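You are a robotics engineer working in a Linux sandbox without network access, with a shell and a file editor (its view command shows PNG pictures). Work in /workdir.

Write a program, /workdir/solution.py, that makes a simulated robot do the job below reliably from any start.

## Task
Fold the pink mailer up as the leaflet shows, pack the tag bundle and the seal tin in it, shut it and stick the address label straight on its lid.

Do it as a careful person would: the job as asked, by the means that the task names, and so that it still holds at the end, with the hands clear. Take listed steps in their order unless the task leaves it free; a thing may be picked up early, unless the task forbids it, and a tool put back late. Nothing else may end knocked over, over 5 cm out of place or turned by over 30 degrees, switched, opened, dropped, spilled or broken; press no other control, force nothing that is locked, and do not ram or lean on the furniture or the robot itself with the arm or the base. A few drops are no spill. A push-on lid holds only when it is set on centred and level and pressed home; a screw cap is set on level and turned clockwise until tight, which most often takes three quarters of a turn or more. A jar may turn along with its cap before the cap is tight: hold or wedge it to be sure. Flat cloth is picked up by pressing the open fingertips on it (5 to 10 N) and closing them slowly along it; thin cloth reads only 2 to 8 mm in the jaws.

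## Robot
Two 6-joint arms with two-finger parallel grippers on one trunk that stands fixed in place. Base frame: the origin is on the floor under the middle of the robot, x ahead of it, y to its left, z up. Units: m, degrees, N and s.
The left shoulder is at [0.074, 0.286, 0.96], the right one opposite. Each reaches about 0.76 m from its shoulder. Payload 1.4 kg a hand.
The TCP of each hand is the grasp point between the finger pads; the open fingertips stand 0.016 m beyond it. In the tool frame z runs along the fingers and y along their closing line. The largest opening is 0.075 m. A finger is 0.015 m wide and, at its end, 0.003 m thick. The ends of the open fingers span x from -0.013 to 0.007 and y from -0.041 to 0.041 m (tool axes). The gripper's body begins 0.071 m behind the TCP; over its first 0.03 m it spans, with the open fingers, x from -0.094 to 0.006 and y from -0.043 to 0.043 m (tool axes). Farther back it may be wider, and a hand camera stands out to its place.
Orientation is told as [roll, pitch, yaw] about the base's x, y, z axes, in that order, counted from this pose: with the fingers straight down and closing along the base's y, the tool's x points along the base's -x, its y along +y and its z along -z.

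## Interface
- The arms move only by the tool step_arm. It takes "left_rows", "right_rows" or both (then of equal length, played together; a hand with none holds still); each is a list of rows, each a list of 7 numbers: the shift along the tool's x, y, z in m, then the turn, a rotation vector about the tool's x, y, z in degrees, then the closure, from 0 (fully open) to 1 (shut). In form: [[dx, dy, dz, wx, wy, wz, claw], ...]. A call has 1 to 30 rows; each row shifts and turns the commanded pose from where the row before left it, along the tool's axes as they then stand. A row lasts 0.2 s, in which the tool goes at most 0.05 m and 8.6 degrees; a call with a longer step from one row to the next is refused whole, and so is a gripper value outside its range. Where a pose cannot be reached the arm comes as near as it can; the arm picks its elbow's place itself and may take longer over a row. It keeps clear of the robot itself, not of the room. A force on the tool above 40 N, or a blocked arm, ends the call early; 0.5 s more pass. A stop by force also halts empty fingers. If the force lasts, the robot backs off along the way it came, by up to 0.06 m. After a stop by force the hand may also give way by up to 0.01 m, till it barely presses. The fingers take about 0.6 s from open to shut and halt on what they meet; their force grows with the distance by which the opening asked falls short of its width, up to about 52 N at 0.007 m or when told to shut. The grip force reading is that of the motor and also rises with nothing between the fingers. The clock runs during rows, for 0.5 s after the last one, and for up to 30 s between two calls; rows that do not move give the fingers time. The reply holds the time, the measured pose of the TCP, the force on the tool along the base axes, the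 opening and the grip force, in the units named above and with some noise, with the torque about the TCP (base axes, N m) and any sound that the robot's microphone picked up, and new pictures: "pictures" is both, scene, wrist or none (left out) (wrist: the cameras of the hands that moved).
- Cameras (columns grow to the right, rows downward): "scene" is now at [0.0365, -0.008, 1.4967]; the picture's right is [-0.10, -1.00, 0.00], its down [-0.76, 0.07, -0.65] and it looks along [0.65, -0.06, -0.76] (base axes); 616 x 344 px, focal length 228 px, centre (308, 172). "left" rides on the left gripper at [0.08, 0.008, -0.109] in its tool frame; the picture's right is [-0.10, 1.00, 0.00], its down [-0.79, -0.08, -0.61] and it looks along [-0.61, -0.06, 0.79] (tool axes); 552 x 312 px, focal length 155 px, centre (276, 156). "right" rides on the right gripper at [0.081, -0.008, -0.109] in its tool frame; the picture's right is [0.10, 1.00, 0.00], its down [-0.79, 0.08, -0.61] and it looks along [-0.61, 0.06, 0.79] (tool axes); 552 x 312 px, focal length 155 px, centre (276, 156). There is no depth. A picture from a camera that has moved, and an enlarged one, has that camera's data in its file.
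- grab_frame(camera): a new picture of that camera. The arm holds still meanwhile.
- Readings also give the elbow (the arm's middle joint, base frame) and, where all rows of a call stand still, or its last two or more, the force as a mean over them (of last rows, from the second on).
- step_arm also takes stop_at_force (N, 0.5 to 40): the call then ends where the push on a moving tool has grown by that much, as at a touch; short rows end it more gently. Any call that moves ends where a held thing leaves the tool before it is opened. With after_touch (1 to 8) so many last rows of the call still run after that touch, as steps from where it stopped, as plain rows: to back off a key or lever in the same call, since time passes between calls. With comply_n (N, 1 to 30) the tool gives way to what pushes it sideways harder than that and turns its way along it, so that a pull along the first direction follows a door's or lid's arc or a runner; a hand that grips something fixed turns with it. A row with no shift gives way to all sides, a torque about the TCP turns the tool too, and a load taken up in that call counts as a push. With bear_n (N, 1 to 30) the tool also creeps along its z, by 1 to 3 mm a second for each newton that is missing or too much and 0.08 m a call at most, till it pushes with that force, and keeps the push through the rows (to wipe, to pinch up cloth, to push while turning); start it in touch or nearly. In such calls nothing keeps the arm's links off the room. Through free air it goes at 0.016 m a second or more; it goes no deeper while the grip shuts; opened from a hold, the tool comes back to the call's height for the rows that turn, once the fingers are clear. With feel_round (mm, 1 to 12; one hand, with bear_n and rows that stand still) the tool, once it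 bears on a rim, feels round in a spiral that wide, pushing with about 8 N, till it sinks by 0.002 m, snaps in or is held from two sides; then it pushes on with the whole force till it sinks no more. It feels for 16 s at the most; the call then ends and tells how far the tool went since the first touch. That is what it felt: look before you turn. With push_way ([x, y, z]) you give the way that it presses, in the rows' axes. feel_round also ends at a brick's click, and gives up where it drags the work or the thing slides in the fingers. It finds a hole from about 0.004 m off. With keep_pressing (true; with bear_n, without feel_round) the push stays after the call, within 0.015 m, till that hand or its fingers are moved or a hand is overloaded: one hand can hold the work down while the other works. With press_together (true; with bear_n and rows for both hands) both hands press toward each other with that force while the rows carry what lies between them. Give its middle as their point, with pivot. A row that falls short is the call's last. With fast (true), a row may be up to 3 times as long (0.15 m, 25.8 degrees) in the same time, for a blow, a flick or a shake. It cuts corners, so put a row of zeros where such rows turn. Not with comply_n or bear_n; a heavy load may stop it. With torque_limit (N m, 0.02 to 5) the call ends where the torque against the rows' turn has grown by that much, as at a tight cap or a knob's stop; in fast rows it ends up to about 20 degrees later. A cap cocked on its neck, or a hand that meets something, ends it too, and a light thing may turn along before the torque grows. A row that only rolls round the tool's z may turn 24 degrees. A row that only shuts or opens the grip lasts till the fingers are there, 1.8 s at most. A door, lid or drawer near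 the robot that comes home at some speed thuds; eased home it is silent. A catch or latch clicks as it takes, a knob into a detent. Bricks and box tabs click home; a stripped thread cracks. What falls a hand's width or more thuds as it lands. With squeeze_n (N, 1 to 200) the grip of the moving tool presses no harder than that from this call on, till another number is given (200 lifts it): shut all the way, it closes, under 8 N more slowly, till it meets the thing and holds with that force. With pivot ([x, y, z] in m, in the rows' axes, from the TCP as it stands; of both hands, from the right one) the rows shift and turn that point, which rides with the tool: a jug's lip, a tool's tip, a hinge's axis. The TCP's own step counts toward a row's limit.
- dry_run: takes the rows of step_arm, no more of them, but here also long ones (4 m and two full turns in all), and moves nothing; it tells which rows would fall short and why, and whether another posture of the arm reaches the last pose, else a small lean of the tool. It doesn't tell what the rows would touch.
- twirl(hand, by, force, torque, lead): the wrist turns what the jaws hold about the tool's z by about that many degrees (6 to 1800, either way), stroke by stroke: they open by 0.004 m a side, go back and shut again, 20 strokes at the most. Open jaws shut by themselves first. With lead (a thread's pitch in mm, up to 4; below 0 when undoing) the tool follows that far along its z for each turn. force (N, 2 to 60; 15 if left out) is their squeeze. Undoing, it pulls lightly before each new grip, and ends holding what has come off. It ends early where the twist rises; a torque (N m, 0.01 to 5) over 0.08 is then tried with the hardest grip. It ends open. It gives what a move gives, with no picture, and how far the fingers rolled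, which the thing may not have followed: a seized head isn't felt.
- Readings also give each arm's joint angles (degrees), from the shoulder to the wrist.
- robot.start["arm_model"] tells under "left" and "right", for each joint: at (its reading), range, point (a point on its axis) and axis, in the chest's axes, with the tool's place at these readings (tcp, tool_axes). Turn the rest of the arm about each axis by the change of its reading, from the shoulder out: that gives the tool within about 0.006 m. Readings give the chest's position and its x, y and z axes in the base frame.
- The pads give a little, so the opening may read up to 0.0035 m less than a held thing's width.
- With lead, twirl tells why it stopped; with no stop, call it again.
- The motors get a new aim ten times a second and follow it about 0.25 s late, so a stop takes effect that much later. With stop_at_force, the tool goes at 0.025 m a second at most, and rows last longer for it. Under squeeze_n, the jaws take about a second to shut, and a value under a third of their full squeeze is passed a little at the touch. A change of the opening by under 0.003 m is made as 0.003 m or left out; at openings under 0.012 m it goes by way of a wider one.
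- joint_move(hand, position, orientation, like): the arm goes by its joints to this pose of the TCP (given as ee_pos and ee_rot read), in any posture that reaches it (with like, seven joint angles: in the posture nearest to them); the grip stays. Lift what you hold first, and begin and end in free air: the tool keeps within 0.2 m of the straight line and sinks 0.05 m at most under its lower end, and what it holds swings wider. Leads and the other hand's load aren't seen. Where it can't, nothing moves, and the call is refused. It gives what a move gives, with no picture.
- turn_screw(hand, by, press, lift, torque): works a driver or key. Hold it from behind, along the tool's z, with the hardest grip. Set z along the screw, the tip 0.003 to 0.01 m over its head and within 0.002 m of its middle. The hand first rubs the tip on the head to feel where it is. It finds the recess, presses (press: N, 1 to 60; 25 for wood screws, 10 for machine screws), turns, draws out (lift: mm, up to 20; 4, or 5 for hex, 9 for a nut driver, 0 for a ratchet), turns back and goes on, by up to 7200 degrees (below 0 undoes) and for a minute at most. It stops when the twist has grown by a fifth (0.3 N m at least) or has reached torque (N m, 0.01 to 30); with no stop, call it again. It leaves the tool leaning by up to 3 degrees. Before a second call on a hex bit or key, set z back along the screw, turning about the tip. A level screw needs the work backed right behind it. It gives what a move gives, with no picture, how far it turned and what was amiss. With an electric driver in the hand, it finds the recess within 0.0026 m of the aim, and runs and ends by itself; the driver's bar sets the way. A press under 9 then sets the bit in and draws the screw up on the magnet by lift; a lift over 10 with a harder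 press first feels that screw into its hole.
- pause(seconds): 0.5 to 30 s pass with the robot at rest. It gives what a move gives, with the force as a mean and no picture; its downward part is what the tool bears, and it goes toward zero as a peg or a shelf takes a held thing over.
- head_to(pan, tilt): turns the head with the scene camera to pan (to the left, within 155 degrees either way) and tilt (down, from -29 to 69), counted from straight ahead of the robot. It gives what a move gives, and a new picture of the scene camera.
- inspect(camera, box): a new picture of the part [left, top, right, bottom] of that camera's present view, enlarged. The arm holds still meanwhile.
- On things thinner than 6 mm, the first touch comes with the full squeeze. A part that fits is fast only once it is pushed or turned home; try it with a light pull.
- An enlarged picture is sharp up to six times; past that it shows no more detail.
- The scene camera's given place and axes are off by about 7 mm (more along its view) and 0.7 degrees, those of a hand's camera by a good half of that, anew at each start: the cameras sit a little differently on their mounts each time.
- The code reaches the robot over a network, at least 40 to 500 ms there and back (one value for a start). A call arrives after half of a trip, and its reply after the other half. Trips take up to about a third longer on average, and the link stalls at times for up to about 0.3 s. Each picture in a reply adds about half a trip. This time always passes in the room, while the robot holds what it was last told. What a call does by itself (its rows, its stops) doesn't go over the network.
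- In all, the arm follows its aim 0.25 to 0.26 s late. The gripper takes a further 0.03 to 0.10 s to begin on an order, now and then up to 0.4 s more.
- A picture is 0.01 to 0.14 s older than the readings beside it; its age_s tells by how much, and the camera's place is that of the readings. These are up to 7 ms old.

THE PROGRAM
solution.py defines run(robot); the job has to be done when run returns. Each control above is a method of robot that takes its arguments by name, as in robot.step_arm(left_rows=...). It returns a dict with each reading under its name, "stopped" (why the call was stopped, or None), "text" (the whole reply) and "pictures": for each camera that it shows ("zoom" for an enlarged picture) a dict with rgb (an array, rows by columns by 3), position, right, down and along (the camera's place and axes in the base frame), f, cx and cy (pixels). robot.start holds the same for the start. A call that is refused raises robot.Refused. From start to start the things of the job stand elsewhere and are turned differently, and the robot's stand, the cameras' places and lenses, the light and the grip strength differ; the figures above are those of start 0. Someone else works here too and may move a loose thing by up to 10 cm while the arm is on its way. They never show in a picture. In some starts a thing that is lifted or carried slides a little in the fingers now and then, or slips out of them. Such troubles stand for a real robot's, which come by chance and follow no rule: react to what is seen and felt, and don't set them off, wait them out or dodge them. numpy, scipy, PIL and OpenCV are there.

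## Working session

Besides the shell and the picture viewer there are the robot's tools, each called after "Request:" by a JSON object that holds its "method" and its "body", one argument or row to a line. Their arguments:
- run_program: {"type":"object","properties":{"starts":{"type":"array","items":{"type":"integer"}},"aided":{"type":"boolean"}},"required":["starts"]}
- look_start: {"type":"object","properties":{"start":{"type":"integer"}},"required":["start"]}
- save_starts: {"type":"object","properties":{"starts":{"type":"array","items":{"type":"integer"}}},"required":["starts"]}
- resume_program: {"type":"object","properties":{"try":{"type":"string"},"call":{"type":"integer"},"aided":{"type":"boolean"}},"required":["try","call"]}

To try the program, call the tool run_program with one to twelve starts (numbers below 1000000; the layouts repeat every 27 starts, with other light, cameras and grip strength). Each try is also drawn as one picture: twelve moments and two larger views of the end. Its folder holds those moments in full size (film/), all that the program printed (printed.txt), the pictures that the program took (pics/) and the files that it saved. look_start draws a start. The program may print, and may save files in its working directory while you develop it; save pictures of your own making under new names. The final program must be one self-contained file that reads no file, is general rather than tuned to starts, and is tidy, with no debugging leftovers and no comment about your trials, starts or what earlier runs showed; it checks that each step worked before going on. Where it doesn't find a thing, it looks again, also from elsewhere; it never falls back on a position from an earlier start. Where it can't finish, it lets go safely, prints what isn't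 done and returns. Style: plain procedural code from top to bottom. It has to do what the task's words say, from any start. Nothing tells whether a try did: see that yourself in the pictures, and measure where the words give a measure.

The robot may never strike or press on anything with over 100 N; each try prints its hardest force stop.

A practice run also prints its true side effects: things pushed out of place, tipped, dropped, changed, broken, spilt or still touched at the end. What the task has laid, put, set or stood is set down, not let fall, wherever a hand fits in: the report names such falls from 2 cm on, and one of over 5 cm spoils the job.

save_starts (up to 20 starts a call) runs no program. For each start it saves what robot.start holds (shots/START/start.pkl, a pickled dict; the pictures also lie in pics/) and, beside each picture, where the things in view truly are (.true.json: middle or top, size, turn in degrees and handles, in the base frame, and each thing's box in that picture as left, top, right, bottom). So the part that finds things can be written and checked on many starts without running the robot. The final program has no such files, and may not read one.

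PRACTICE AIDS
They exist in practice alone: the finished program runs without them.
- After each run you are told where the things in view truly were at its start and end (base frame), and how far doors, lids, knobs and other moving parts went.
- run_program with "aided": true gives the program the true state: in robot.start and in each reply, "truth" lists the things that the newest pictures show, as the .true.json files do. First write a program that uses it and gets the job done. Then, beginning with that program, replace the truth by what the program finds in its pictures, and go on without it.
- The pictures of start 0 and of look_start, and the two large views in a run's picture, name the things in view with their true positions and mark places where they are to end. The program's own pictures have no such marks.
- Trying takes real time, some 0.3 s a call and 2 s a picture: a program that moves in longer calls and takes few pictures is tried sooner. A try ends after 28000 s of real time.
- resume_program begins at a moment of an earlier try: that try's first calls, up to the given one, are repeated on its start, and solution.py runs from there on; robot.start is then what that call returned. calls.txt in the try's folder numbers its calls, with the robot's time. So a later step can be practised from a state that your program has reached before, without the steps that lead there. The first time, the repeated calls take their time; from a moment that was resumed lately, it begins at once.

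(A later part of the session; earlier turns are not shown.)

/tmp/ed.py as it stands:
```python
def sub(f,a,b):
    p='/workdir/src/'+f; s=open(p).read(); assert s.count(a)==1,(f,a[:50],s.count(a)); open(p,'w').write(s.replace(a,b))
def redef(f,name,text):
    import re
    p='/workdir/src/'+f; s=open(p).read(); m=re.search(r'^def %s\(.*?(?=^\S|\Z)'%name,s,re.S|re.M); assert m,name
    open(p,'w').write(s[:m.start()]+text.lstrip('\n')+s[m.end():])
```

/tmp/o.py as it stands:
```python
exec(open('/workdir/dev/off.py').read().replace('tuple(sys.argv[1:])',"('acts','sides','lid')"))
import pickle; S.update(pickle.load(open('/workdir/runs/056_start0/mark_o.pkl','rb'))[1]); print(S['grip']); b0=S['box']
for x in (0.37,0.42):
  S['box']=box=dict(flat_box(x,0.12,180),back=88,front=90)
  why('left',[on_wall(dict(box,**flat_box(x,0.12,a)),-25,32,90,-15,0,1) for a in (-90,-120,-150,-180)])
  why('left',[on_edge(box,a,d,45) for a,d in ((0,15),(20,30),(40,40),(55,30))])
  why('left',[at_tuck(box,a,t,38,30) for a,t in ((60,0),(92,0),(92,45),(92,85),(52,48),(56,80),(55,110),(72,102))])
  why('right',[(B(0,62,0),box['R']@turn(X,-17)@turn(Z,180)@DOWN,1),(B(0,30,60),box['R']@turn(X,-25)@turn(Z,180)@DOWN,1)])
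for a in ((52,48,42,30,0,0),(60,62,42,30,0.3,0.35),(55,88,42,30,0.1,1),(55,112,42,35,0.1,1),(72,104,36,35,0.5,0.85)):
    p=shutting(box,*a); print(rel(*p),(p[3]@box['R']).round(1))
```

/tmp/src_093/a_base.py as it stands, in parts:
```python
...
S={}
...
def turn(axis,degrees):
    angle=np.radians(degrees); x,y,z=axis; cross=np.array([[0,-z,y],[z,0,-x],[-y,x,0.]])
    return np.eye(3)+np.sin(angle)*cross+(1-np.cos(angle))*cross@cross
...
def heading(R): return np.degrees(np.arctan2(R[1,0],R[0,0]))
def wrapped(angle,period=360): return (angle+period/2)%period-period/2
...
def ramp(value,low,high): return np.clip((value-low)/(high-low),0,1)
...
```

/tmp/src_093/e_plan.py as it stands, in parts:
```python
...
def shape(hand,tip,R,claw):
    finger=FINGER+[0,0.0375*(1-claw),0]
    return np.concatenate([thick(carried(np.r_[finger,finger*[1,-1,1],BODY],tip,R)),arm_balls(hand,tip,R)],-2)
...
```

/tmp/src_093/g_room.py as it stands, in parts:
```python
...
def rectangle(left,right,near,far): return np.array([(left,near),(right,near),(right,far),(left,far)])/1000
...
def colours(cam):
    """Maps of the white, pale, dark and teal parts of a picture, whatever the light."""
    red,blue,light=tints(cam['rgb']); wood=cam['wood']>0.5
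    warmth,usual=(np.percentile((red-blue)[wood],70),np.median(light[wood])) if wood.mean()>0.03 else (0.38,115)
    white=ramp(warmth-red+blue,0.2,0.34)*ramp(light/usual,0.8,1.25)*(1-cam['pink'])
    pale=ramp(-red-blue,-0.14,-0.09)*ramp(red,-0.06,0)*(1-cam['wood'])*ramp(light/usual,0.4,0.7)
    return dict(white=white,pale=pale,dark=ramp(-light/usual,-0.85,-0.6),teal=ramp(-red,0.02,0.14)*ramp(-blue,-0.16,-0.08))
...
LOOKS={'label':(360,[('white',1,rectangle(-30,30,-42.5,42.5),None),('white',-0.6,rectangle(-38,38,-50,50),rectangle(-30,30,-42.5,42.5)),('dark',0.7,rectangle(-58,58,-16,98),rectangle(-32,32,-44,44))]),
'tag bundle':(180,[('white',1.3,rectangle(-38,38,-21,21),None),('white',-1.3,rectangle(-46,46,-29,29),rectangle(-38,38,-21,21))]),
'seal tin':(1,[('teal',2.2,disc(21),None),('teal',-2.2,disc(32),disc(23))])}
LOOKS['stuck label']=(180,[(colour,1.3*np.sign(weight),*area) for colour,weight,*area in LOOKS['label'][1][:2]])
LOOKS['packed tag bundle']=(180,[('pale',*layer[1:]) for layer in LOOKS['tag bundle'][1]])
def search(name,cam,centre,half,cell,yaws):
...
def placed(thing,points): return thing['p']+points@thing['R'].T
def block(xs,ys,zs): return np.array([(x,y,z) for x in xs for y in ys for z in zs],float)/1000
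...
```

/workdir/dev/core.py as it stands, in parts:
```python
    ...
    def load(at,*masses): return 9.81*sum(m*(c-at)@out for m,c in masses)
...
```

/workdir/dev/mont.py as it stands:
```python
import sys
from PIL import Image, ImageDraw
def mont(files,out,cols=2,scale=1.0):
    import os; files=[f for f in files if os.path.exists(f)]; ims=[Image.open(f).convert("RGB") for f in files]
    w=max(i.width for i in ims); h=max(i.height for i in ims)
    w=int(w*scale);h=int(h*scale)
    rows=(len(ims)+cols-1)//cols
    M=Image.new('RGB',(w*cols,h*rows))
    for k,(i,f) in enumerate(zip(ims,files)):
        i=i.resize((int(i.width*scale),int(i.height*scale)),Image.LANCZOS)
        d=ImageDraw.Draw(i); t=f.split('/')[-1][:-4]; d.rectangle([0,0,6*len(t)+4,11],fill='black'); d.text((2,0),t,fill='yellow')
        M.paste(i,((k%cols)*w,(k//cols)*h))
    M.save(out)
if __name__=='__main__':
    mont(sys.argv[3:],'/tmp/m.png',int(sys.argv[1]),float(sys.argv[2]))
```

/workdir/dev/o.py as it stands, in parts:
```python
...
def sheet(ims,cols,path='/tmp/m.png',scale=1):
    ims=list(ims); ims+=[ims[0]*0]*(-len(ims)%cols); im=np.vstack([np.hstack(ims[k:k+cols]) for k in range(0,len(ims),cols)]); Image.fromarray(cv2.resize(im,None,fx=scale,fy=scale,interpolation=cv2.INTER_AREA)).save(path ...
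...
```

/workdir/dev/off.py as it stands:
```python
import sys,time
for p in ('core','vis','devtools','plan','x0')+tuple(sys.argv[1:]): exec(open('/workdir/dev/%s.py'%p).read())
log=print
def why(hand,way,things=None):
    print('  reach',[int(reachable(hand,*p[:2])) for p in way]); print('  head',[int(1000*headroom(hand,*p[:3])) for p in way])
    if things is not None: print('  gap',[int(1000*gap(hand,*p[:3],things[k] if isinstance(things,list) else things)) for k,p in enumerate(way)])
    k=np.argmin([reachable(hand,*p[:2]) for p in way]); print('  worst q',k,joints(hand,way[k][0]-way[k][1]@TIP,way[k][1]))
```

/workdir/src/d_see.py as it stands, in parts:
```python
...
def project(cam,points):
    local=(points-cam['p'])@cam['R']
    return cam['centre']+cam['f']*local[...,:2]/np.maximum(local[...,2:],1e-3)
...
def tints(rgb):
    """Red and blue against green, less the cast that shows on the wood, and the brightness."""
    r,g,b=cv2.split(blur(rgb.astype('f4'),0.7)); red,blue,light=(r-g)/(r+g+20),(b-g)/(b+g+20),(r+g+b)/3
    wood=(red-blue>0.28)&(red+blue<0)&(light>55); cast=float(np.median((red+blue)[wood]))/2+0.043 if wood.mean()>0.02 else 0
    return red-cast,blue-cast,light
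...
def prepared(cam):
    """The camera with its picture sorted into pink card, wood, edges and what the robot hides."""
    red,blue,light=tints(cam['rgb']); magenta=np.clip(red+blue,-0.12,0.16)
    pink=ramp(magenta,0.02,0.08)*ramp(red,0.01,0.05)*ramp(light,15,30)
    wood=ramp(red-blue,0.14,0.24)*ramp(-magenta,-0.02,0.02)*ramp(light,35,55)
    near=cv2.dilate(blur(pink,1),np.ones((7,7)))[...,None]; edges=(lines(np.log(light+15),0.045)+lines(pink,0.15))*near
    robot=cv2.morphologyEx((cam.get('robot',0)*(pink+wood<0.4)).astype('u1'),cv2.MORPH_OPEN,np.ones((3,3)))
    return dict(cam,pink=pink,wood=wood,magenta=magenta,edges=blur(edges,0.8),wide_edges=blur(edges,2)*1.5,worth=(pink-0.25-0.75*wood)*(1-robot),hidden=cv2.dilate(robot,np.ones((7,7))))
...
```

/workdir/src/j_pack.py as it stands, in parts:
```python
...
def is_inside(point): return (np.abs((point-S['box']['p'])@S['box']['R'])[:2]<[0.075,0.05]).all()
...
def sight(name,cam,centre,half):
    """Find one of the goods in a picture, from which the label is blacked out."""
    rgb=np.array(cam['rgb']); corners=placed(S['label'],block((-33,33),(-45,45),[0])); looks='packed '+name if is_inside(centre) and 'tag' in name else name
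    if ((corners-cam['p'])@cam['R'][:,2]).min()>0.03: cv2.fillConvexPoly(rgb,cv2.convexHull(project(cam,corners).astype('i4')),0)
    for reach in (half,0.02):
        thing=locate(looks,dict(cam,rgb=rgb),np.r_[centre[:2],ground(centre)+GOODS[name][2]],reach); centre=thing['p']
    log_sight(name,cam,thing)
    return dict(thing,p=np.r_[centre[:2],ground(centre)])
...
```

```bash
cd /workdir; cat > /tmp/v.py <<'E'
exec(open('/workdir/dev/o.py').read())
ims=[]
for f in ['096_start36/sight505','096_start36/sight525','096_start28/sight515','096_start46/sight479']:
    d=pickle.load(open('runs/'+f+'.pkl','rb')); cam=prepared(d['cam']); m=colours(cam); T={t['name']:t for t in d['truth']}; t=np.array(T['tag bundle']['centre'])
    u,v=project(cam,t).astype(int); 
    def crop(im): 
        im=cv2.copyMakeBorder(np.ascontiguousarray(im),80,80,100,100,cv2.BORDER_CONSTANT)
        return cv2.resize(im[v+10:v+150,u+10:u+190],None,fx=2,fy=2)
    g=lambda a:np.dstack([(np.clip(a,0,1)*255).astype('u1')]*3)
    red,blue,light=tints(cam['rgb']); wood=cam['wood']>0.5; warmth,usual=np.percentile((red-blue)[wood],70),np.median(light[wood])
    print(f,warmth,usual,light[v,u],(red-blue)[v,u],red[v,u],blue[v,u])
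    ims+=[crop(cam['rgb']),crop(g(m['white'])),crop(g(ramp(warmth-red+blue,0.2,0.34))),crop(g(light/usual/1.5))]
sheet(ims,4)
E
python3 /tmp/v.py
```

```text
096_start36/sight505 0.41978362 121.05921 132.2036 0.17033838 0.057783514 -0.11255486
096_start36/sight525 0.51524925 109.17077 202.16844 0.07964274 0.03856232 -0.041080423
096_start28/sight515 0.37215272 131.48001 157.71693 0.15116218 0.13486274 -0.016299449
096_start46/sight479 0.40069067 88.9222 148.65984 0.10037272 0.023554841 -0.07681788
```

View /tmp/m.png

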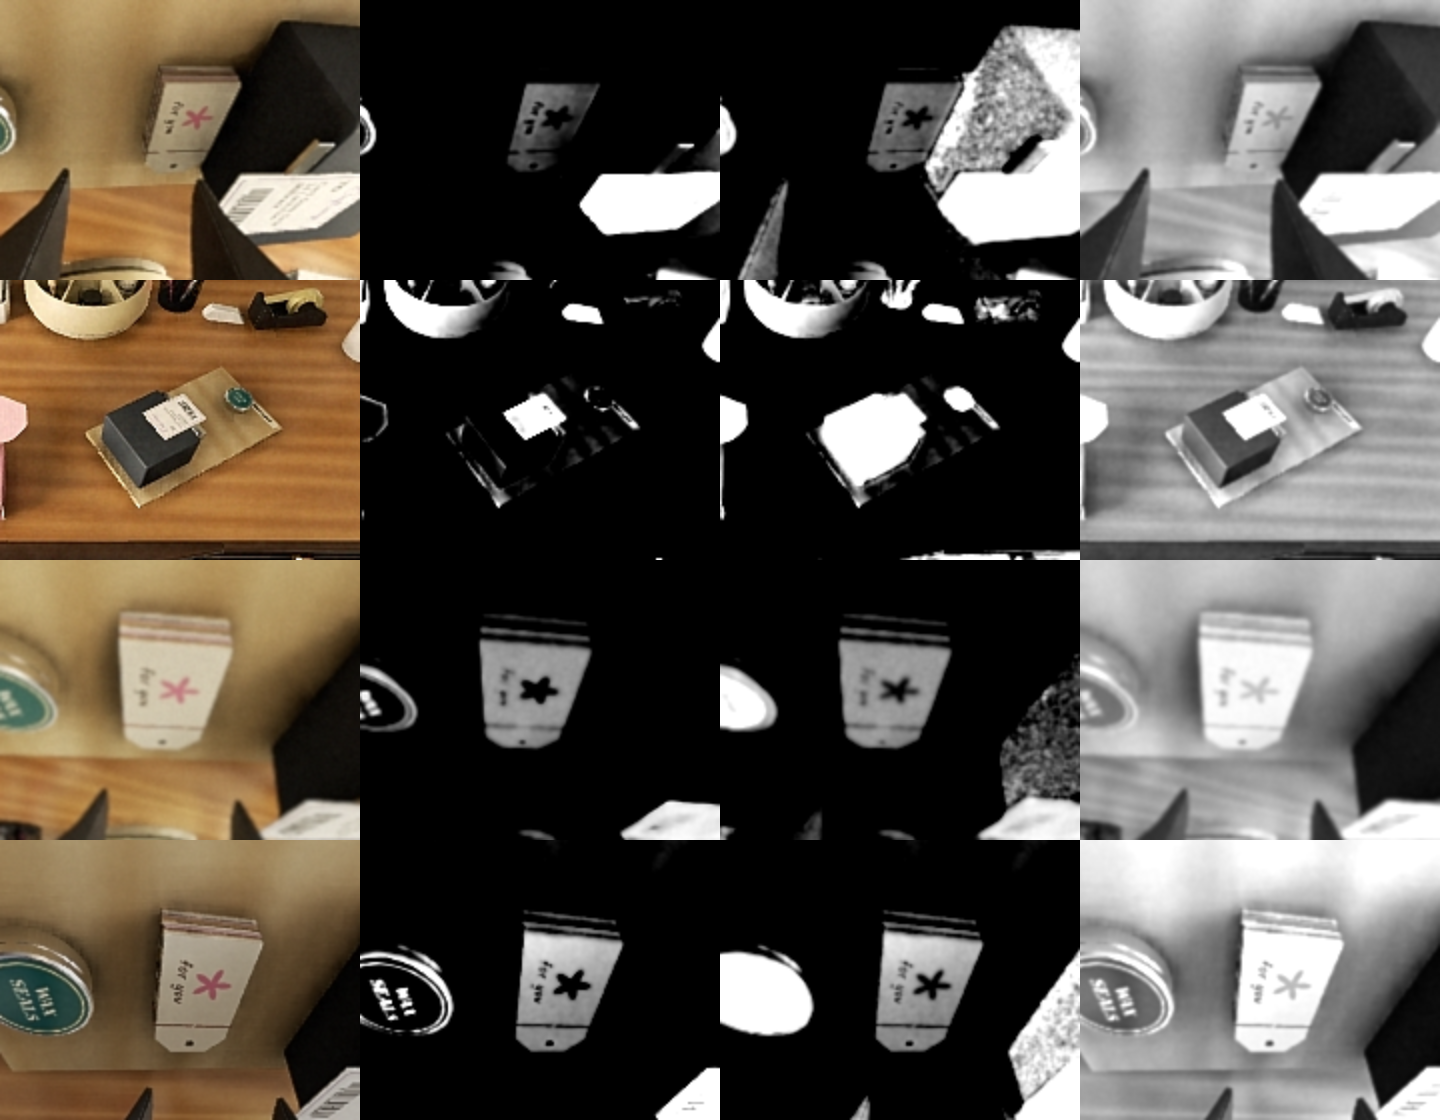

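```bash
cd /workdir; cat > dev/tags.py <<'E'
exec(open('/workdir/dev/o.py').read())
def log_sight(*a): pass
import sys
DATA=[]
for f in sorted(glob.glob('/workdir/runs/0[89]*/sight*.pkl')):
    d=pickle.load(open(f,'rb')); T={t['name']:t for t in d['truth']}
    if d['name']!='tag bundle' or 'tag bundle' not in T or 'box' not in d: continue
    t=np.array(T['tag bundle']['centre']); cam=d['cam']; S.update(label=d['label'],box=d['box'])
    if is_inside(t) or not (20<project(cam,t)[0]<cam['rgb'].shape[1]-20 and 20<project(cam,t)[1]<cam['rgb'].shape[0]-20) or '36/sight525' in f: continue
    DATA.append((f,d,t,T))
def bench(tag=''):
    rows=[]
    for f,d,t,T in DATA:
        cam=prepared(d['cam']); S.update(label=d['label'],box=d['box'])
        a=sight('tag bundle',cam,t,0.13); err=np.linalg.norm((a['p']-t)[:2])
        rgb=np.array(cam['rgb']); cv2.fillConvexPoly(rgb,cv2.convexHull(project(cam,placed(dict(p=a['p'] if err<0.035 else t,R=turn(Z,T['tag bundle']['yaw'])),block((-48,48),(-30,30),(0,17)))).astype('i4')),0)
        b=sight('tag bundle',prepared(dict(cam,rgb=rgb)),t,0.13)
        rows.append((f.split('/')[-2][1:]+'/'+f[-7:-4],a['score'],err*1000,wrapped(heading(a['R'])-T['tag bundle']['yaw'],180),b['score']))
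    R=np.array([r[1:] for r in rows]); print(tag,len(R),'score',np.percentile(R[:,0],[0,5,25,50]).round(2),'yaw err',np.percentile(abs(R[:,2]),[50,90,100]).round(1),'rival',np.percentile(R[:,3],[50,90,100]).round(2))
    for r in sorted(rows,key=lambda r:r[1]-r[4])[:3]: print('    %s %.2f err %.0f yaw %.0f rival %.2f'%r)
if len(sys.argv)>1: exec(open(sys.argv[1]).read())
else: bench()
E
cat > /tmp/p.py <<'E'
bench('base')
_c=colours
def mk(a,b,l0,l1):
    def colours(cam):
        m=_c(cam); red,blue,light=tints(cam['rgb']); wood=cam['wood']>0.5
        warmth,usual=(np.percentile((red-blue)[wood],70),np.median(light[wood])) if wood.mean()>0.03 else (0.38,115)
        m['cream']=ramp(warmth-red+blue,a,b)*ramp(light/usual,l0,l1)*(1-m['teal'])*(1-cam['pink']); m['pink']=cam['pink']*(light>0)
        return m
    return colours
for a,b,l0,l1,w in [(0.16,0.28,0.5,0.9,0),(0.16,0.28,0.5,0.9,0.6),(0.12,0.26,0.5,0.9,0.6),(0.18,0.28,0.6,1.0,0.6)]:
    colours=mk(a,b,l0,l1)
    LOOKS['tag bundle']=(180,[('cream',1.1,rectangle(-38,38,-21,21),None),('cream',-1.1,rectangle(-46,46,-29,29),rectangle(-38,38,-21,21))]+[('pink',w*2,rectangle(-12,12,-10,10),None),('pink',-w*2,rectangle(-30,30,-19,19),rectangle(-14,14,-12,12))]*(w>0))
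    bench(str((a,b,l0,l1,w)))
E
time python3 dev/tags.py /tmp/p.py
```

```text
base 34 score [0.31 0.56 0.67 0.76] yaw err [ 2.  3. 52.] rival [0.35 0.51 0.69]
    96_start36/505 0.31 err 97 yaw -52 rival 0.31
    96_start47/498 0.75 err 8 yaw 4 rival 0.59
    88_start9/419 0.69 err 9 yaw 0 rival 0.52
(0.16, 0.28, 0.5, 0.9, 0) 34 score [0.44 0.49 0.6  0.64] yaw err [1.5 3.5 7.5] rival [0.38 0.55 0.63]
    90_start10/474 0.48 err 2 yaw 5 rival 0.50
    96_start37/405 0.44 err 3 yaw 8 rival 0.40
    96_start35/426 0.63 err 20 yaw 1 rival 0.56
(0.16, 0.28, 0.5, 0.9, 0.6) 34 score [0.66 0.81 0.9  0.97] yaw err [1.5 4.  6. ] rival [0.39 0.52 0.64]
    90_start10/474 0.66 err 18 yaw 0 rival 0.64
    96_start47/498 0.95 err 1 yaw 0 rival 0.63
    96_start41/443 0.90 err 12 yaw 1 rival 0.56
(0.12, 0.26, 0.5, 0.9, 0.6) 34 score [0.58 0.68 0.83 0.95] yaw err [1.5 4.  6. ] rival [0.43 0.56 0.68]
    90_start10/474 0.58 err 18 yaw 0 rival 0.68
    96_start50/406 0.68 err 30 yaw 2 rival 0.61
    90_start8/499 0.67 err 22 yaw 5 rival 0.51
(0.18, 0.28, 0.6, 1.0, 0.6) 34 score [0.69 0.86 0.95 0.99] yaw err [1.5 3.4 6. ] rival [0.37 0.48 0.63]
    90_start10/474 0.69 err 18 yaw 0 rival 0.63
    96_start47/498 0.94 err 1 yaw 0 rival 0.62
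    96_start36/505 0.84 err 15 yaw -1 rival 0.43
real	0m45.195s
user	0m44.041s
sys	0m1.143s
```

```bash
cd /workdir; sed -i 's/^bench(.base.)//; s/^for a,b,l0,l1,w in .*/for a,b,l0,l1,w in [(0.18,0.28,0.6,1.0,0.9),(0.19,0.30,0.6,1.0,0.9),(0.2,0.3,0.6,1.0,0.9)]:/; s/1\.1,rect/0.9,rect/g' /tmp/p.py; python3 dev/tags.py /tmp/p.py; python3 dev/mont.py 2 1.3 $(ls runs/090_start10/v474*sight.jpg runs/096_start47/v498*sight.jpg)
```

```text
(0.18, 0.28, 0.6, 1.0, 0.9) 34 score [0.79 0.95 1.   1.08] yaw err [2.5 5.4 7. ] rival [0.31 0.42 0.51]
    90_start10/474 0.79 err 19 yaw 0 rival 0.51
    96_start47/498 1.01 err 3 yaw 0 rival 0.51
    96_start36/505 0.93 err 17 yaw -6 rival 0.35
(0.19, 0.3, 0.6, 1.0, 0.9) 34 score [0.84 0.94 1.   1.05] yaw err [2.2 5.4 7. ] rival [0.29 0.42 0.52]
    90_start10/474 0.84 err 18 yaw 0 rival 0.44
    96_start36/505 0.86 err 17 yaw -6 rival 0.39
    96_start47/498 1.02 err 3 yaw 0 rival 0.52
(0.2, 0.3, 0.6, 1.0, 0.9) 34 score [0.84 0.94 1.01 1.05] yaw err [2.  5.4 7. ] rival [0.28 0.42 0.52]
    90_start10/474 0.86 err 18 yaw 0 rival 0.42
    96_start36/505 0.84 err 17 yaw -6 rival 0.39
    96_start47/498 1.02 err 3 yaw 0 rival 0.52
```

View /tmp/m.png

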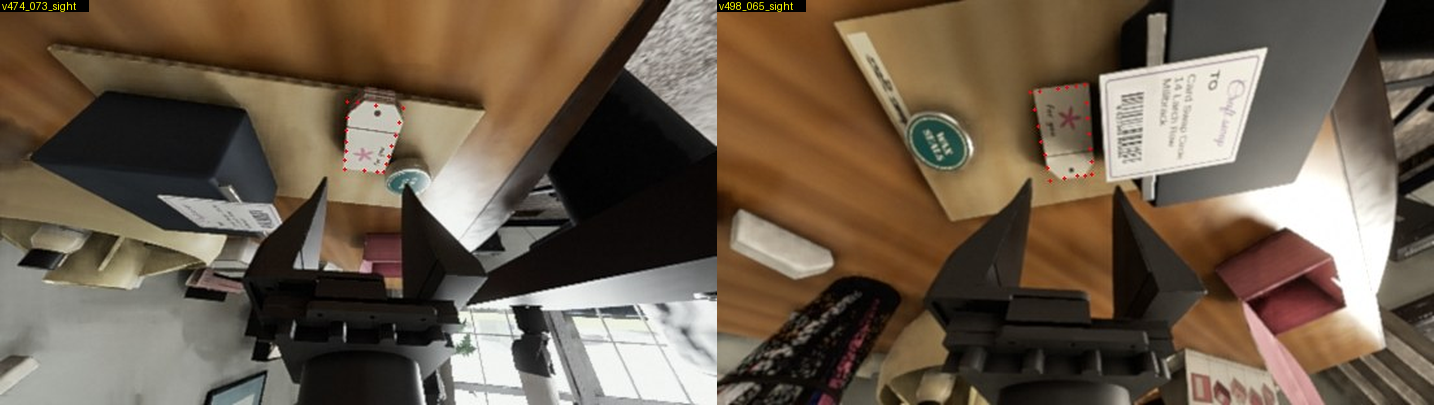

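```bash
cd /workdir; cp -r src /tmp/src_096; cat > /tmp/e.py <<'E'
exec(open('/workdir/dev/ed.py').read())
# D
redef('g_room.py','colours','''
def colours(cam):
    """Maps of the parts of a picture that have each colour, whatever the light."""
    red,blue,light=tints(cam['rgb']); wood=cam['wood']>0.5
    warmth,usual=(np.percentile((red-blue)[wood],70),np.median(light[wood])) if wood.mean()>0.03 else (0.38,115)
    cool,light,teal=warmth-red+blue,light/usual,ramp(-red,0.02,0.14)*ramp(-blue,-0.16,-0.08)
    white=ramp(cool,0.2,0.34)*ramp(light,0.8,1.25)*(1-cam['pink']); cream=ramp(cool,0.19,0.3)*ramp(light,0.6,1)*(1-cam['pink'])*(1-teal)
    pale=ramp(-red-blue,-0.14,-0.09)*ramp(red,-0.06,0)*(1-cam['wood'])*ramp(light,0.4,0.7)
    return dict(white=white,cream=cream,pale=pale,dark=ramp(-light,-0.85,-0.6),teal=teal,pink=cam['pink']*(light>0))
''')
sub('g_room.py',"""(180,[('white',1.3,rectangle(-38,38,-21,21),None),('white',-1.3,rectangle(-46,46,-29,29),rectangle(-38,38,-21,21))]),""",
"""(180,[('cream',1,rectangle(-38,38,-21,21),None),('cream',-1,rectangle(-46,46,-29,29),rectangle(-38,38,-21,21)),('pink',2.2,rectangle(-18,18,-10,10),None),('pink',-2.2,rectangle(-34,34,-19,19),rectangle(-20,20,-12,12))]),""")
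sub('g_room.py',"""[('pale',*layer[1:]) for layer in LOOKS['tag bundle'][1]])""","""[('pale',1.3*weight,*area) for _,weight,*area in LOOKS['tag bundle'][1][:2]])""")
E
python3 /tmp/e.py; python3 dev/tags.py; sed -n 60,120p src/d_see.py; cat src/f_cal.py
```

```text
 34 score [0.84 0.94 1.03 1.08] yaw err [1.8 3.5 7.5] rival [0.32 0.45 0.57]
    90_start10/474 0.85 err 13 yaw 0 rival 0.47
    96_start36/505 0.84 err 11 yaw -2 rival 0.43
    96_start47/498 1.08 err 4 yaw 2 rival 0.57
def matches(box,cam,reach,inner):
    """For each visible border point, the nearest edge of the picture across it."""
    i,uv,normal,_=visible_borders(box,cam); mask=silhouette(frames(box),cam).astype('f4'); steps=np.arange(-reach-4,reach+4.1,0.5)
    outline=(sample(mask,uv+2.5*normal)<0.1)&(sample(mask,uv+5*normal)<0.1)&(sample(mask,uv-2.5*normal)>0.9)
    path=uv[:,None]+steps[:,None]*normal[:,None]; magenta,pink,wood=(sample(cam[k],path) for k in ('magenta','pink','wood'))
    drop=(magenta[:,6:-10]-magenta[:,10:-6])/0.15*pink[:,2:-14]*(1-pink[:,14:-2])*(0.5*inner+wood[:,14:-2])
    strength=np.where(outline[:,None],drop,0.6*inner*edge_strength(cam['edges'],path[:,8:-8],normal[:,None]))
    steps=steps[8:-8]; peak=np.argmax(strength*(1-0.4*(steps/reach)**2),1); weight=np.maximum(strength,0)**2*(np.abs(steps-steps[peak,None])<1.6)
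    offset=weight@steps/(weight.sum(1)+1e-9); good=strength.max(1)>0.25
    return dict(i=i[good],uv=(uv+offset[:,None]*normal)[good],normal=normal[good],weight=np.where(outline,1,0.4)[good],tried=int((outline|inner).sum()))
def fit(make,x,spread,reaches,inner=False):
    """Refine the numbers x, from which make() builds a mailer and a camera, on the edges."""
    x=np.array(x,float); spread=np.array(spread,float); first=x.copy(); identity=np.eye(len(x))
    def errors(x,found):
        box,cam=make(x)
        return np.sum((project(cam,border_points(box,cam)[2][found['i']])-found['uv'])*found['normal'],1)
    for reach in reaches:
        found=matches(*make(x),reach,inner); error=errors(x,found); change=np.zeros(len(x))
        slopes=np.array([(errors(x+0.01*step,found)-error)/0.01 for step in np.diag(spread)]).T
        for scale in np.maximum(reach/np.array([2,4,8]),[1.2,1,0.8]):
            weight=found['weight']/(1+((error+slopes@change)/scale)**2)**2/max(scale,1.5)**2; certainty=slopes.T@(slopes*weight[:,None])+identity
            change=-np.linalg.solve(certainty,slopes.T@(weight*error)+(x-first)/spread)
        x=x+change*spread
    agreeing=int(np.sum(np.abs(error+slopes@change)<1.5))
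    return x,dict(agreeing=agreeing,share=agreeing/max(found['tried'],1),doubt=np.sqrt(np.diag(np.linalg.inv(certainty)))*spread)
def slid(box,x,y,yaw): return dict(box,p=box['p']+[x,y,0],R=turn(Z,yaw)@box['R'])
def best_places(box,cam,reach,yaws):
    """For each turn of the mailer, the shift within reach at which its silhouette fits best."""
    worth=cv2.resize(cam['worth'],None,fx=0.25,fy=0.25,interpolation=cv2.INTER_AREA); middle=box['p']+0.03*Z
    per_metre=(project(cam,middle+0.01*np.array([X,Y]))-project(cam,middle))/0.01/4; pad=int(reach*np.abs(per_metre).max())+1
    padded=np.pad(worth,pad); shifts=np.dstack(np.meshgrid(*[np.arange(-pad,pad+1)]*2))@np.linalg.inv(per_metre); far=np.linalg.norm(shifts,axis=2)>reach; found=[]
    for yaw in yaws:
        mask=silhouette(frames(slid(box,0,0,yaw)),cam,4).astype('f4'); score=cv2.matchTemplate(padded,mask,cv2.TM_CCORR)-1e6*far
        found.append((score.max(),slid(box,*shifts.reshape(-1,2)[score.argmax()],yaw)))
    return [state for _,state in sorted(found,key=lambda f:-f[0])]
def scanned(box,cam,name,angles,merit,onward=None):
    """The best angle for one crease; the onward crease may bend back to make up for it."""
    states=[dict(box,**{name:angle}) for angle in [box[name],*angles]]
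    if onward: states+=[dict(box,**{name:box[name]+step,onward:box[onward]-share*step}) for step in (-30,-24,-18,-12,-6,6,12,18) for share in (0.7,1,1.3)]
    return max(states,key=merit)
def refined(box,cam,spreads,reaches):
    def make(x): return dict(tipped(slid(box,*x[:3]),x[3]),**dict(zip(CREASES,x[4:]))),cam
    x,quality=fit(make,[0,0,0,0]+[box[n] for n in CREASES],spreads,reaches,True)
    return make(x)[0],quality
def estimate(guesses,cam,moved,tilt=0.01):
    """The state of the mailer in a picture. The creases that were moved may have any angle."""
    guess=guesses[0]; free=sorted((n for n in CREASES if n not in S['locked'] and (n in moved or guess[n] or not n.endswith(('rim','lining')))),key=lambda n:n not in moved)
    spreads=[0.02,0.02,5,tilt]+[6 if n in moved else 3 if n in free else 0.01 for n in CREASES]; onward={'back':'lid','lid':'tuck'}; results=[]
    def merit(box): return likeness(box,cam)-sum((0.1 if n in moved else 0.3 if guess[n] else 0.6)*abs(box[n]-guess[n])+max(0,min(0,guess[n])-box[n]-3) for n in free)
    def improved(box,names,step):
        for name in names:
            angles=np.arange(min(0,guess[name])-12,126,step) if name in moved else box[name]+step*np.array([-4,-3,-2,-1,1,2,3,4])
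            box=scanned(box,cam,name,angles,merit,onward.get(name) if box[name]>10 else None)
        box=max([box]+best_places(box,cam,0.02,(-6,-3,0,3,6))[:2],key=merit)
        return refined(box,cam,spreads,(8,5,3))
    rough=[improved(box,[n for n in free if n in moved or abs(guess[n])>12],6) for box in guesses+best_places(guess,cam,0.04,range(-18,19,3))[:1]]
    box,quality=max(rough,key=lambda option:merit(option[0]))
    for step in (6,3): box,quality=improved(box,free,step)
    return dict(box,**{n:0 for n in free if abs(box[n])<7 and (n!='lid' or box['back']<66)}),quality
#= Finding the arms' flaws
def hand_camera(view,flaws):
    """The camera of a view, placed as the flawed arm truly holds it."""
    hand,cam=view['hand'],view['cam']; tip,R=view['reading']; true_tip,true_R=tip_pose(hand,true_joints(hand,joints(hand,tip,R),flaws,view['sense']))
    return dict(cam,p=true_tip+true_R@((cam['p']-tip)@R+flaws[10:13]),R=true_R@rotation(flaws[13:])@R.T@cam['R'])
def flaws_from(views,box):
    """Both arms' flaws and the blank's true place, from the hand cameras' views of the blank."""
    centre=spot(box,'base',0,50); usual=np.r_[USUAL_FLAWS,USUAL_FLAWS,0,0,0]; spread=np.r_[FLAW_SPREAD,FLAW_SPREAD,0.008,0.008,0.8]; x=np.zeros(len(usual))
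    def parts(x):
        values=usual+x*spread
        return dict(left=values[:16],right=values[16:32]),np.r_[values[32:34],0,0,0,values[34]]
    def errors(x,seen):
        flaws,drift=parts(x); found=[x]
        for view,cam,doubt in seen:
            cam,expected=shifted(cam,drift,centre),hand_camera(view,flaws[view['hand']]); R=cam['R']@expected['R'].T
            found.append(np.r_[cam['p']+R@(centre-expected['p'])-centre,rotation_vector(R)]/doubt)
        return np.concatenate(found)
    for reaches in ((20,12,12,8,4,3),(8,5,3,3)):
        flaws,drift=parts(x); seen=[]
        for view in views:
            cam=shifted(hand_camera(view,flaws[view['hand']]),-drift,centre)
            if not x.any(): cam=dict(cam,p=cam['p']+box['p']-best_places(box,cam,0.05,[0])[0]['p'])
            change,quality=fit(lambda change:(box,shifted(cam,change,centre)),np.zeros(6),[0.015]*3+[4]*3,reaches)
            if quality['agreeing']>50: seen.append((view,shifted(cam,change,centre),np.hypot(quality['doubt']/2,[0.0012]*3+[0.3]*3)))
        x=least_squares(errors,x,args=(seen,),loss='cauchy',f_scale=3,max_nfev=12).x
    flaws,drift=parts(x); sound=np.abs(errors(x,seen)[len(x):]).reshape(-1,6).max(1)<5
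    counts=[sum(ok for ok,(view,*_) in zip(sound,seen) if view['hand']==hand) for hand in HANDS]
    return flaws,dict(box,p=centre+turn(Z,drift[5])@(box['p']-centre)+drift[:3],R=turn(Z,drift[5])@box['R']),min(counts)
def viewpoints(hand,centre,count,slant=25):
    """Stances of widely differing joint angles from which the hand's camera looks down on a place."""
    chance=np.random.default_rng(0); things=thinned(np.r_[around(hand),raised(card(S['box']))])
    for steep,far in ((0.72,0.32),(0.6,0.38),(0.45,0.46)):
        axes=STANCES[chance.integers(len(STANCES),size=6000)]; sight=axes@turn(Y,-slant)[:,2]
        tips=centre-sight*chance.uniform(0.22,far,(len(axes),1))-axes@[0.08,0,-0.125]+chance.normal(0,0.03,sight.shape)
        fine=(sight[:,2]<-steep)&(tips[:,2]>DESK+0.07)&(reachable(hand,tips,axes)>10); tips,axes=tips[fine],axes[fine]
        if fine.any(): fine=(headroom(hand,tips,axes,0)>0.05)&(gap(hand,tips,axes,0,things)>0.05); tips,axes=tips[fine],axes[fine]
        if len(tips)>=3*count: break
    if len(tips)<count: raise RuntimeError('the %s hand cannot look from there'%hand)
    rays=centre-tips-axes@[0.08,0,-0.125]; q=joints(hand,tips,axes)*[2,1.5,1,1,1,0.6]; chosen=[np.argmin(rays[:,2]/np.linalg.norm(rays,axis=1)+np.abs(q[:,5])/1000)]
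    while len(chosen)<count: chosen.append(cdist(q,q[chosen]).min(1).argmax())
    return [(tips[k],axes[k],0) for k in chosen]
def hand_view(hand):
    """A picture of a hand's camera, with the readings that go with it."""
    wait(0.5); picture=S['robot'].grab_frame(camera=hand)['pictures'][hand]
    return dict(hand=hand,reading=reading(hand),sense=S[hand]['sense'],cam=prepared(camera(picture)))
def seen_by(hand): return hand_camera(hand_view(hand),S[hand]['flaws'])
def rest_head(box):
    """Find how the head camera truly sits, given where the blank truly lies."""
    S['head flaw']=(np.zeros(6),Z); cam=snapshot(*middle_of(box,S['head'])); centre=spot(box,'base',0,50)
    near=best_places(box,cam,0.06,[0])[0]; first=np.r_[box['p']-near['p'],0,0,0]
    change,quality=fit(lambda change:(box,shifted(cam,change,centre)),first,[0.03]*3+[2]*3,(12,12,8,5,3,3))
    S['head flaw']=(change,centre); log('head',change*[1e3,1e3,1e3,1,1,1],quality)
    return quality['share']>0.6
```

```bash
cd /workdir; for d in runs/09[036]_*; do echo "$(basename $d): $(grep -E 'pick (left|right) lag|load ' $d/log.txt | sed -E 's/\[[0-9]+\] +//; s/ push 0.0//; s/(tag bundle|seal tin)//; s/ +/ /g' | tr '\n' ';' | cut -c1-230)"; done | grep pick; grep -h 'sight seal tin' runs/09[036]_*/log.txt | sed -E 's/.*\] -?[0-9]+ ([0-9.-]+) .*/\1/' | sort -n | tr '\n' ' '; echo; for d in runs/096_*; do python3 - $d <<'E'
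import sys,pickle,os
d=sys.argv[1]; print(d[-2:],[(t,round(pickle.load(open(d+'/mark_%s.pkl'%t,'rb'))[2]['box']['lid'])) for t in ('lean','fright','sleft','sright','tag') if os.path.exists(d+'/mark_%s.pkl'%t)])
E
done
```

```text
090_start1: pick right lag [ 1 -1 0];load 0.042;load 0.042;load 0.042;pick right lag [-3 1 1];load 0.0485;load 0.0485;load 0.0484;
090_start10: pick right lag [ 0 -1 1];load 0.0419;load 0.0419;load 0.0413;pick left lag [ 0 1 -2];load 0.0488;load 0.0488;load 0.0488;
090_start8: pick right lag [-2 0 0];load 0.0412;load 0.0017;pick right lag [0 1 2];load 0.0414;load 0.0414;load 0.0414;pick right lag [1 0 0];load 0.049;load 0.049;load 0.049;
093_start0: pick right lag [2 1 2];load 0.0414;load 0.0414;load 0.0414;pick right lag [-1 0 1];load 0.0485;load 0.0485;load 0.0485;
093_start15: pick right lag [1 3 3];load 0.0428;load 0.0428;load 0.0428;pick right lag [0 1 2];load 0.0493;load 0.0493;load 0.0493;
093_start16: pick right lag [1 2 0];load 0.0431;load 0.0432;load 0.0416;pick right lag [0 0 1];load 0.0484;load 0.0484;load 0.0484;
093_start26: pick right lag [ 4 0 -1];load 0.0422;load 0.0;pick right lag [4 0 1];load 0.0415;load 0.0415;load 0.0415;
093_start4: pick right lag [1 2 2];load 0.0419;load 0.0419;load 0.0419;
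093_start7: pick right lag [0 1 0];load 0.041;load 0.041;load 0.041;pick right lag [0 2 1];load 0.0483;load 0.0483;load 0.0483;
096_start28: pick right lag [3 2 1];load 0.0419;load 0.0419;load 0.0419;pick right lag [-1 0 1];load 0.0484;load 0.0484;load 0.0484;
096_start30: pick right lag [1 0 1];load 0.0434;load 0.0434;load 0.0;pick right lag [0 1 0];load 0.0426;load 0.0426;load 0.0414;pick right lag [ 1 -1 1];load 0.0486;load 0.0486;load 0.0486;
096_start32: pick right lag [0 1 0];load 0.0009;pick right lag [0 2 3];load 0.0411;load 0.0411;load 0.0411;pick right lag [-1 0 -1];load 0.0486;load 0.0486;load 0.0486;
096_start35: pick right lag [ 1 0 -3];load 0.0;pick right lag [ 1 -8 -12];load 0.0;pick right lag [ 4 -9 -15];load 0.0;
096_start37: pick left lag [ 1 1 -3];load 0.044;load 0.044;load 0.044;pick right lag [-1 0 0];load 0.0486;load 0.0486;load 0.0486;
096_start41: pick right lag [0 1 1];load 0.0432;load 0.0432;load 0.0432;pick right lag [-1 0 -1];load 0.0486;load 0.0483;load 0.0479;
096_start45: pick right lag [0 1 0];load 0.0429;load 0.0426;load 0.0426;pick right lag [-1 1 0];load 0.0492;load 0.0492;load 0.0492;
096_start46: pick right lag [-2 0 3];load 0.0427;load 0.0427;load 0.0426;pick right lag [ 1 1 -1];load 0.0484;load 0.0484;load 0.0484;
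096_start47: pick right lag [-2 2 1];load 0.0439;load 0.0439;load 0.0437;pick right lag [-1 2 1];load 0.0426;load 0.0426;load 0.0426;pick right lag [0 2 0];load 0.0483;load 0.0483;load 0.0483;
096_start50: pick right lag [-2 3 2];load 0.0438;load 0.0438;load 0.0438;pick left lag [-3 -1 -3];load 0.0415;load 0.0415;load 0.0415;pick right lag [ 2 2 -2];load 0.049;load 0.049;load 0.049;
0.00 0.00 0.00 0.00 0.00 0.00 0.00 0.00 0.00 0.00 0.00 0.00 0.00 0.00 0.00 0.00 0.00 0.00 0.00 0.00 0.00 0.00 0.00 0.00 0.00 0.00 0.00 0.00 0.00 0.00 0.00 0.00 0.00 0.01 0.01 0.01 0.26 0.29 0.30 0.70 0.76 0.77 0.84 0.86 0.87 0.89 1.09 1.10 1.10 1.11 1.13 1.20 1.20 1.22 1.23 1.28 1.30 1.35 1.35 1.35 1.36 1.36 1.37 1.37 1.41 1.42 1.42 1.44 1.46 1.48 1.48 1.50 1.52 1.52 1.52 1.53 1.55 1.55 1.56 1.57 1.57 1.57 1.57 1.58 1.58 1.58 1.58 1.59 1.60 1.60 1.60 1.60 1.61 1.61 1.61 1.62 1.62 1.62 1.63 1.63 1.64 1.64 1.65 1.66 1.66 1.66 1.68 1.68 1.69 1.69 1.72 1.72 1.73 1.73 1.74 1.74 1.74 1.75 1.76 1.76 1.76 1.76 1.76 1.77 1.77 1.77 1.78 1.78 1.78 1.79 1.79 1.79 1.80 1.80 1.80 1.80 1.81 1.82 1.82 1.83 1.83 1.83 1.83 1.83 1.83 1.83 1.83 1.84 1.84 1.84 1.84 1.84 1.84 1.85 1.85 1.85 1.85 1.85 1.86 1.87 1.87 1.87 1.87 1.88 1.88 1.88 1.88 1.88 1.89 1.89 1.90 1.92 1.92 1.93 1.93 1.93 1.94 1.95 
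28 [('lean', -5), ('fright', -16), ('sleft', -13), ('sright', -9), ('tag', -6)]
30 [('lean', -1), ('fright', -25), ('sleft', -14), ('sright', -17), ('tag', -14)]
32 [('lean', -3), ('fright', -23), ('sleft', -18), ('sright', -15), ('tag', -14)]
33 [('lean', 11)]
35 [('lean', 1), ('fright', -22), ('sleft', -17), ('sright', -13), ('tag', -10)]
36 [('lean', -13), ('fright', -13), ('sleft', -16), ('sright', -14), ('tag', -12)]
37 [('lean', -3), ('fright', -25), ('sleft', -25), ('sright', -18), ('tag', -15)]
41 [('lean', -5), ('fright', -24), ('sleft', -21), ('sright', -16), ('tag', -14)]
45 [('lean', -12), ('fright', -12), ('sleft', -5), ('sright', 0), ('tag', 2)]
46 [('lean', -5), ('fright', -20), ('sleft', -20), ('sright', -9), ('tag', -7)]
47 [('lean', -4), ('fright', -25), ('sleft', -15), ('sright', -16), ('tag', -14)]
50 [('lean', -8), ('fright', -24), ('sleft', -21), ('sright', -14), ('tag', -10)]
```

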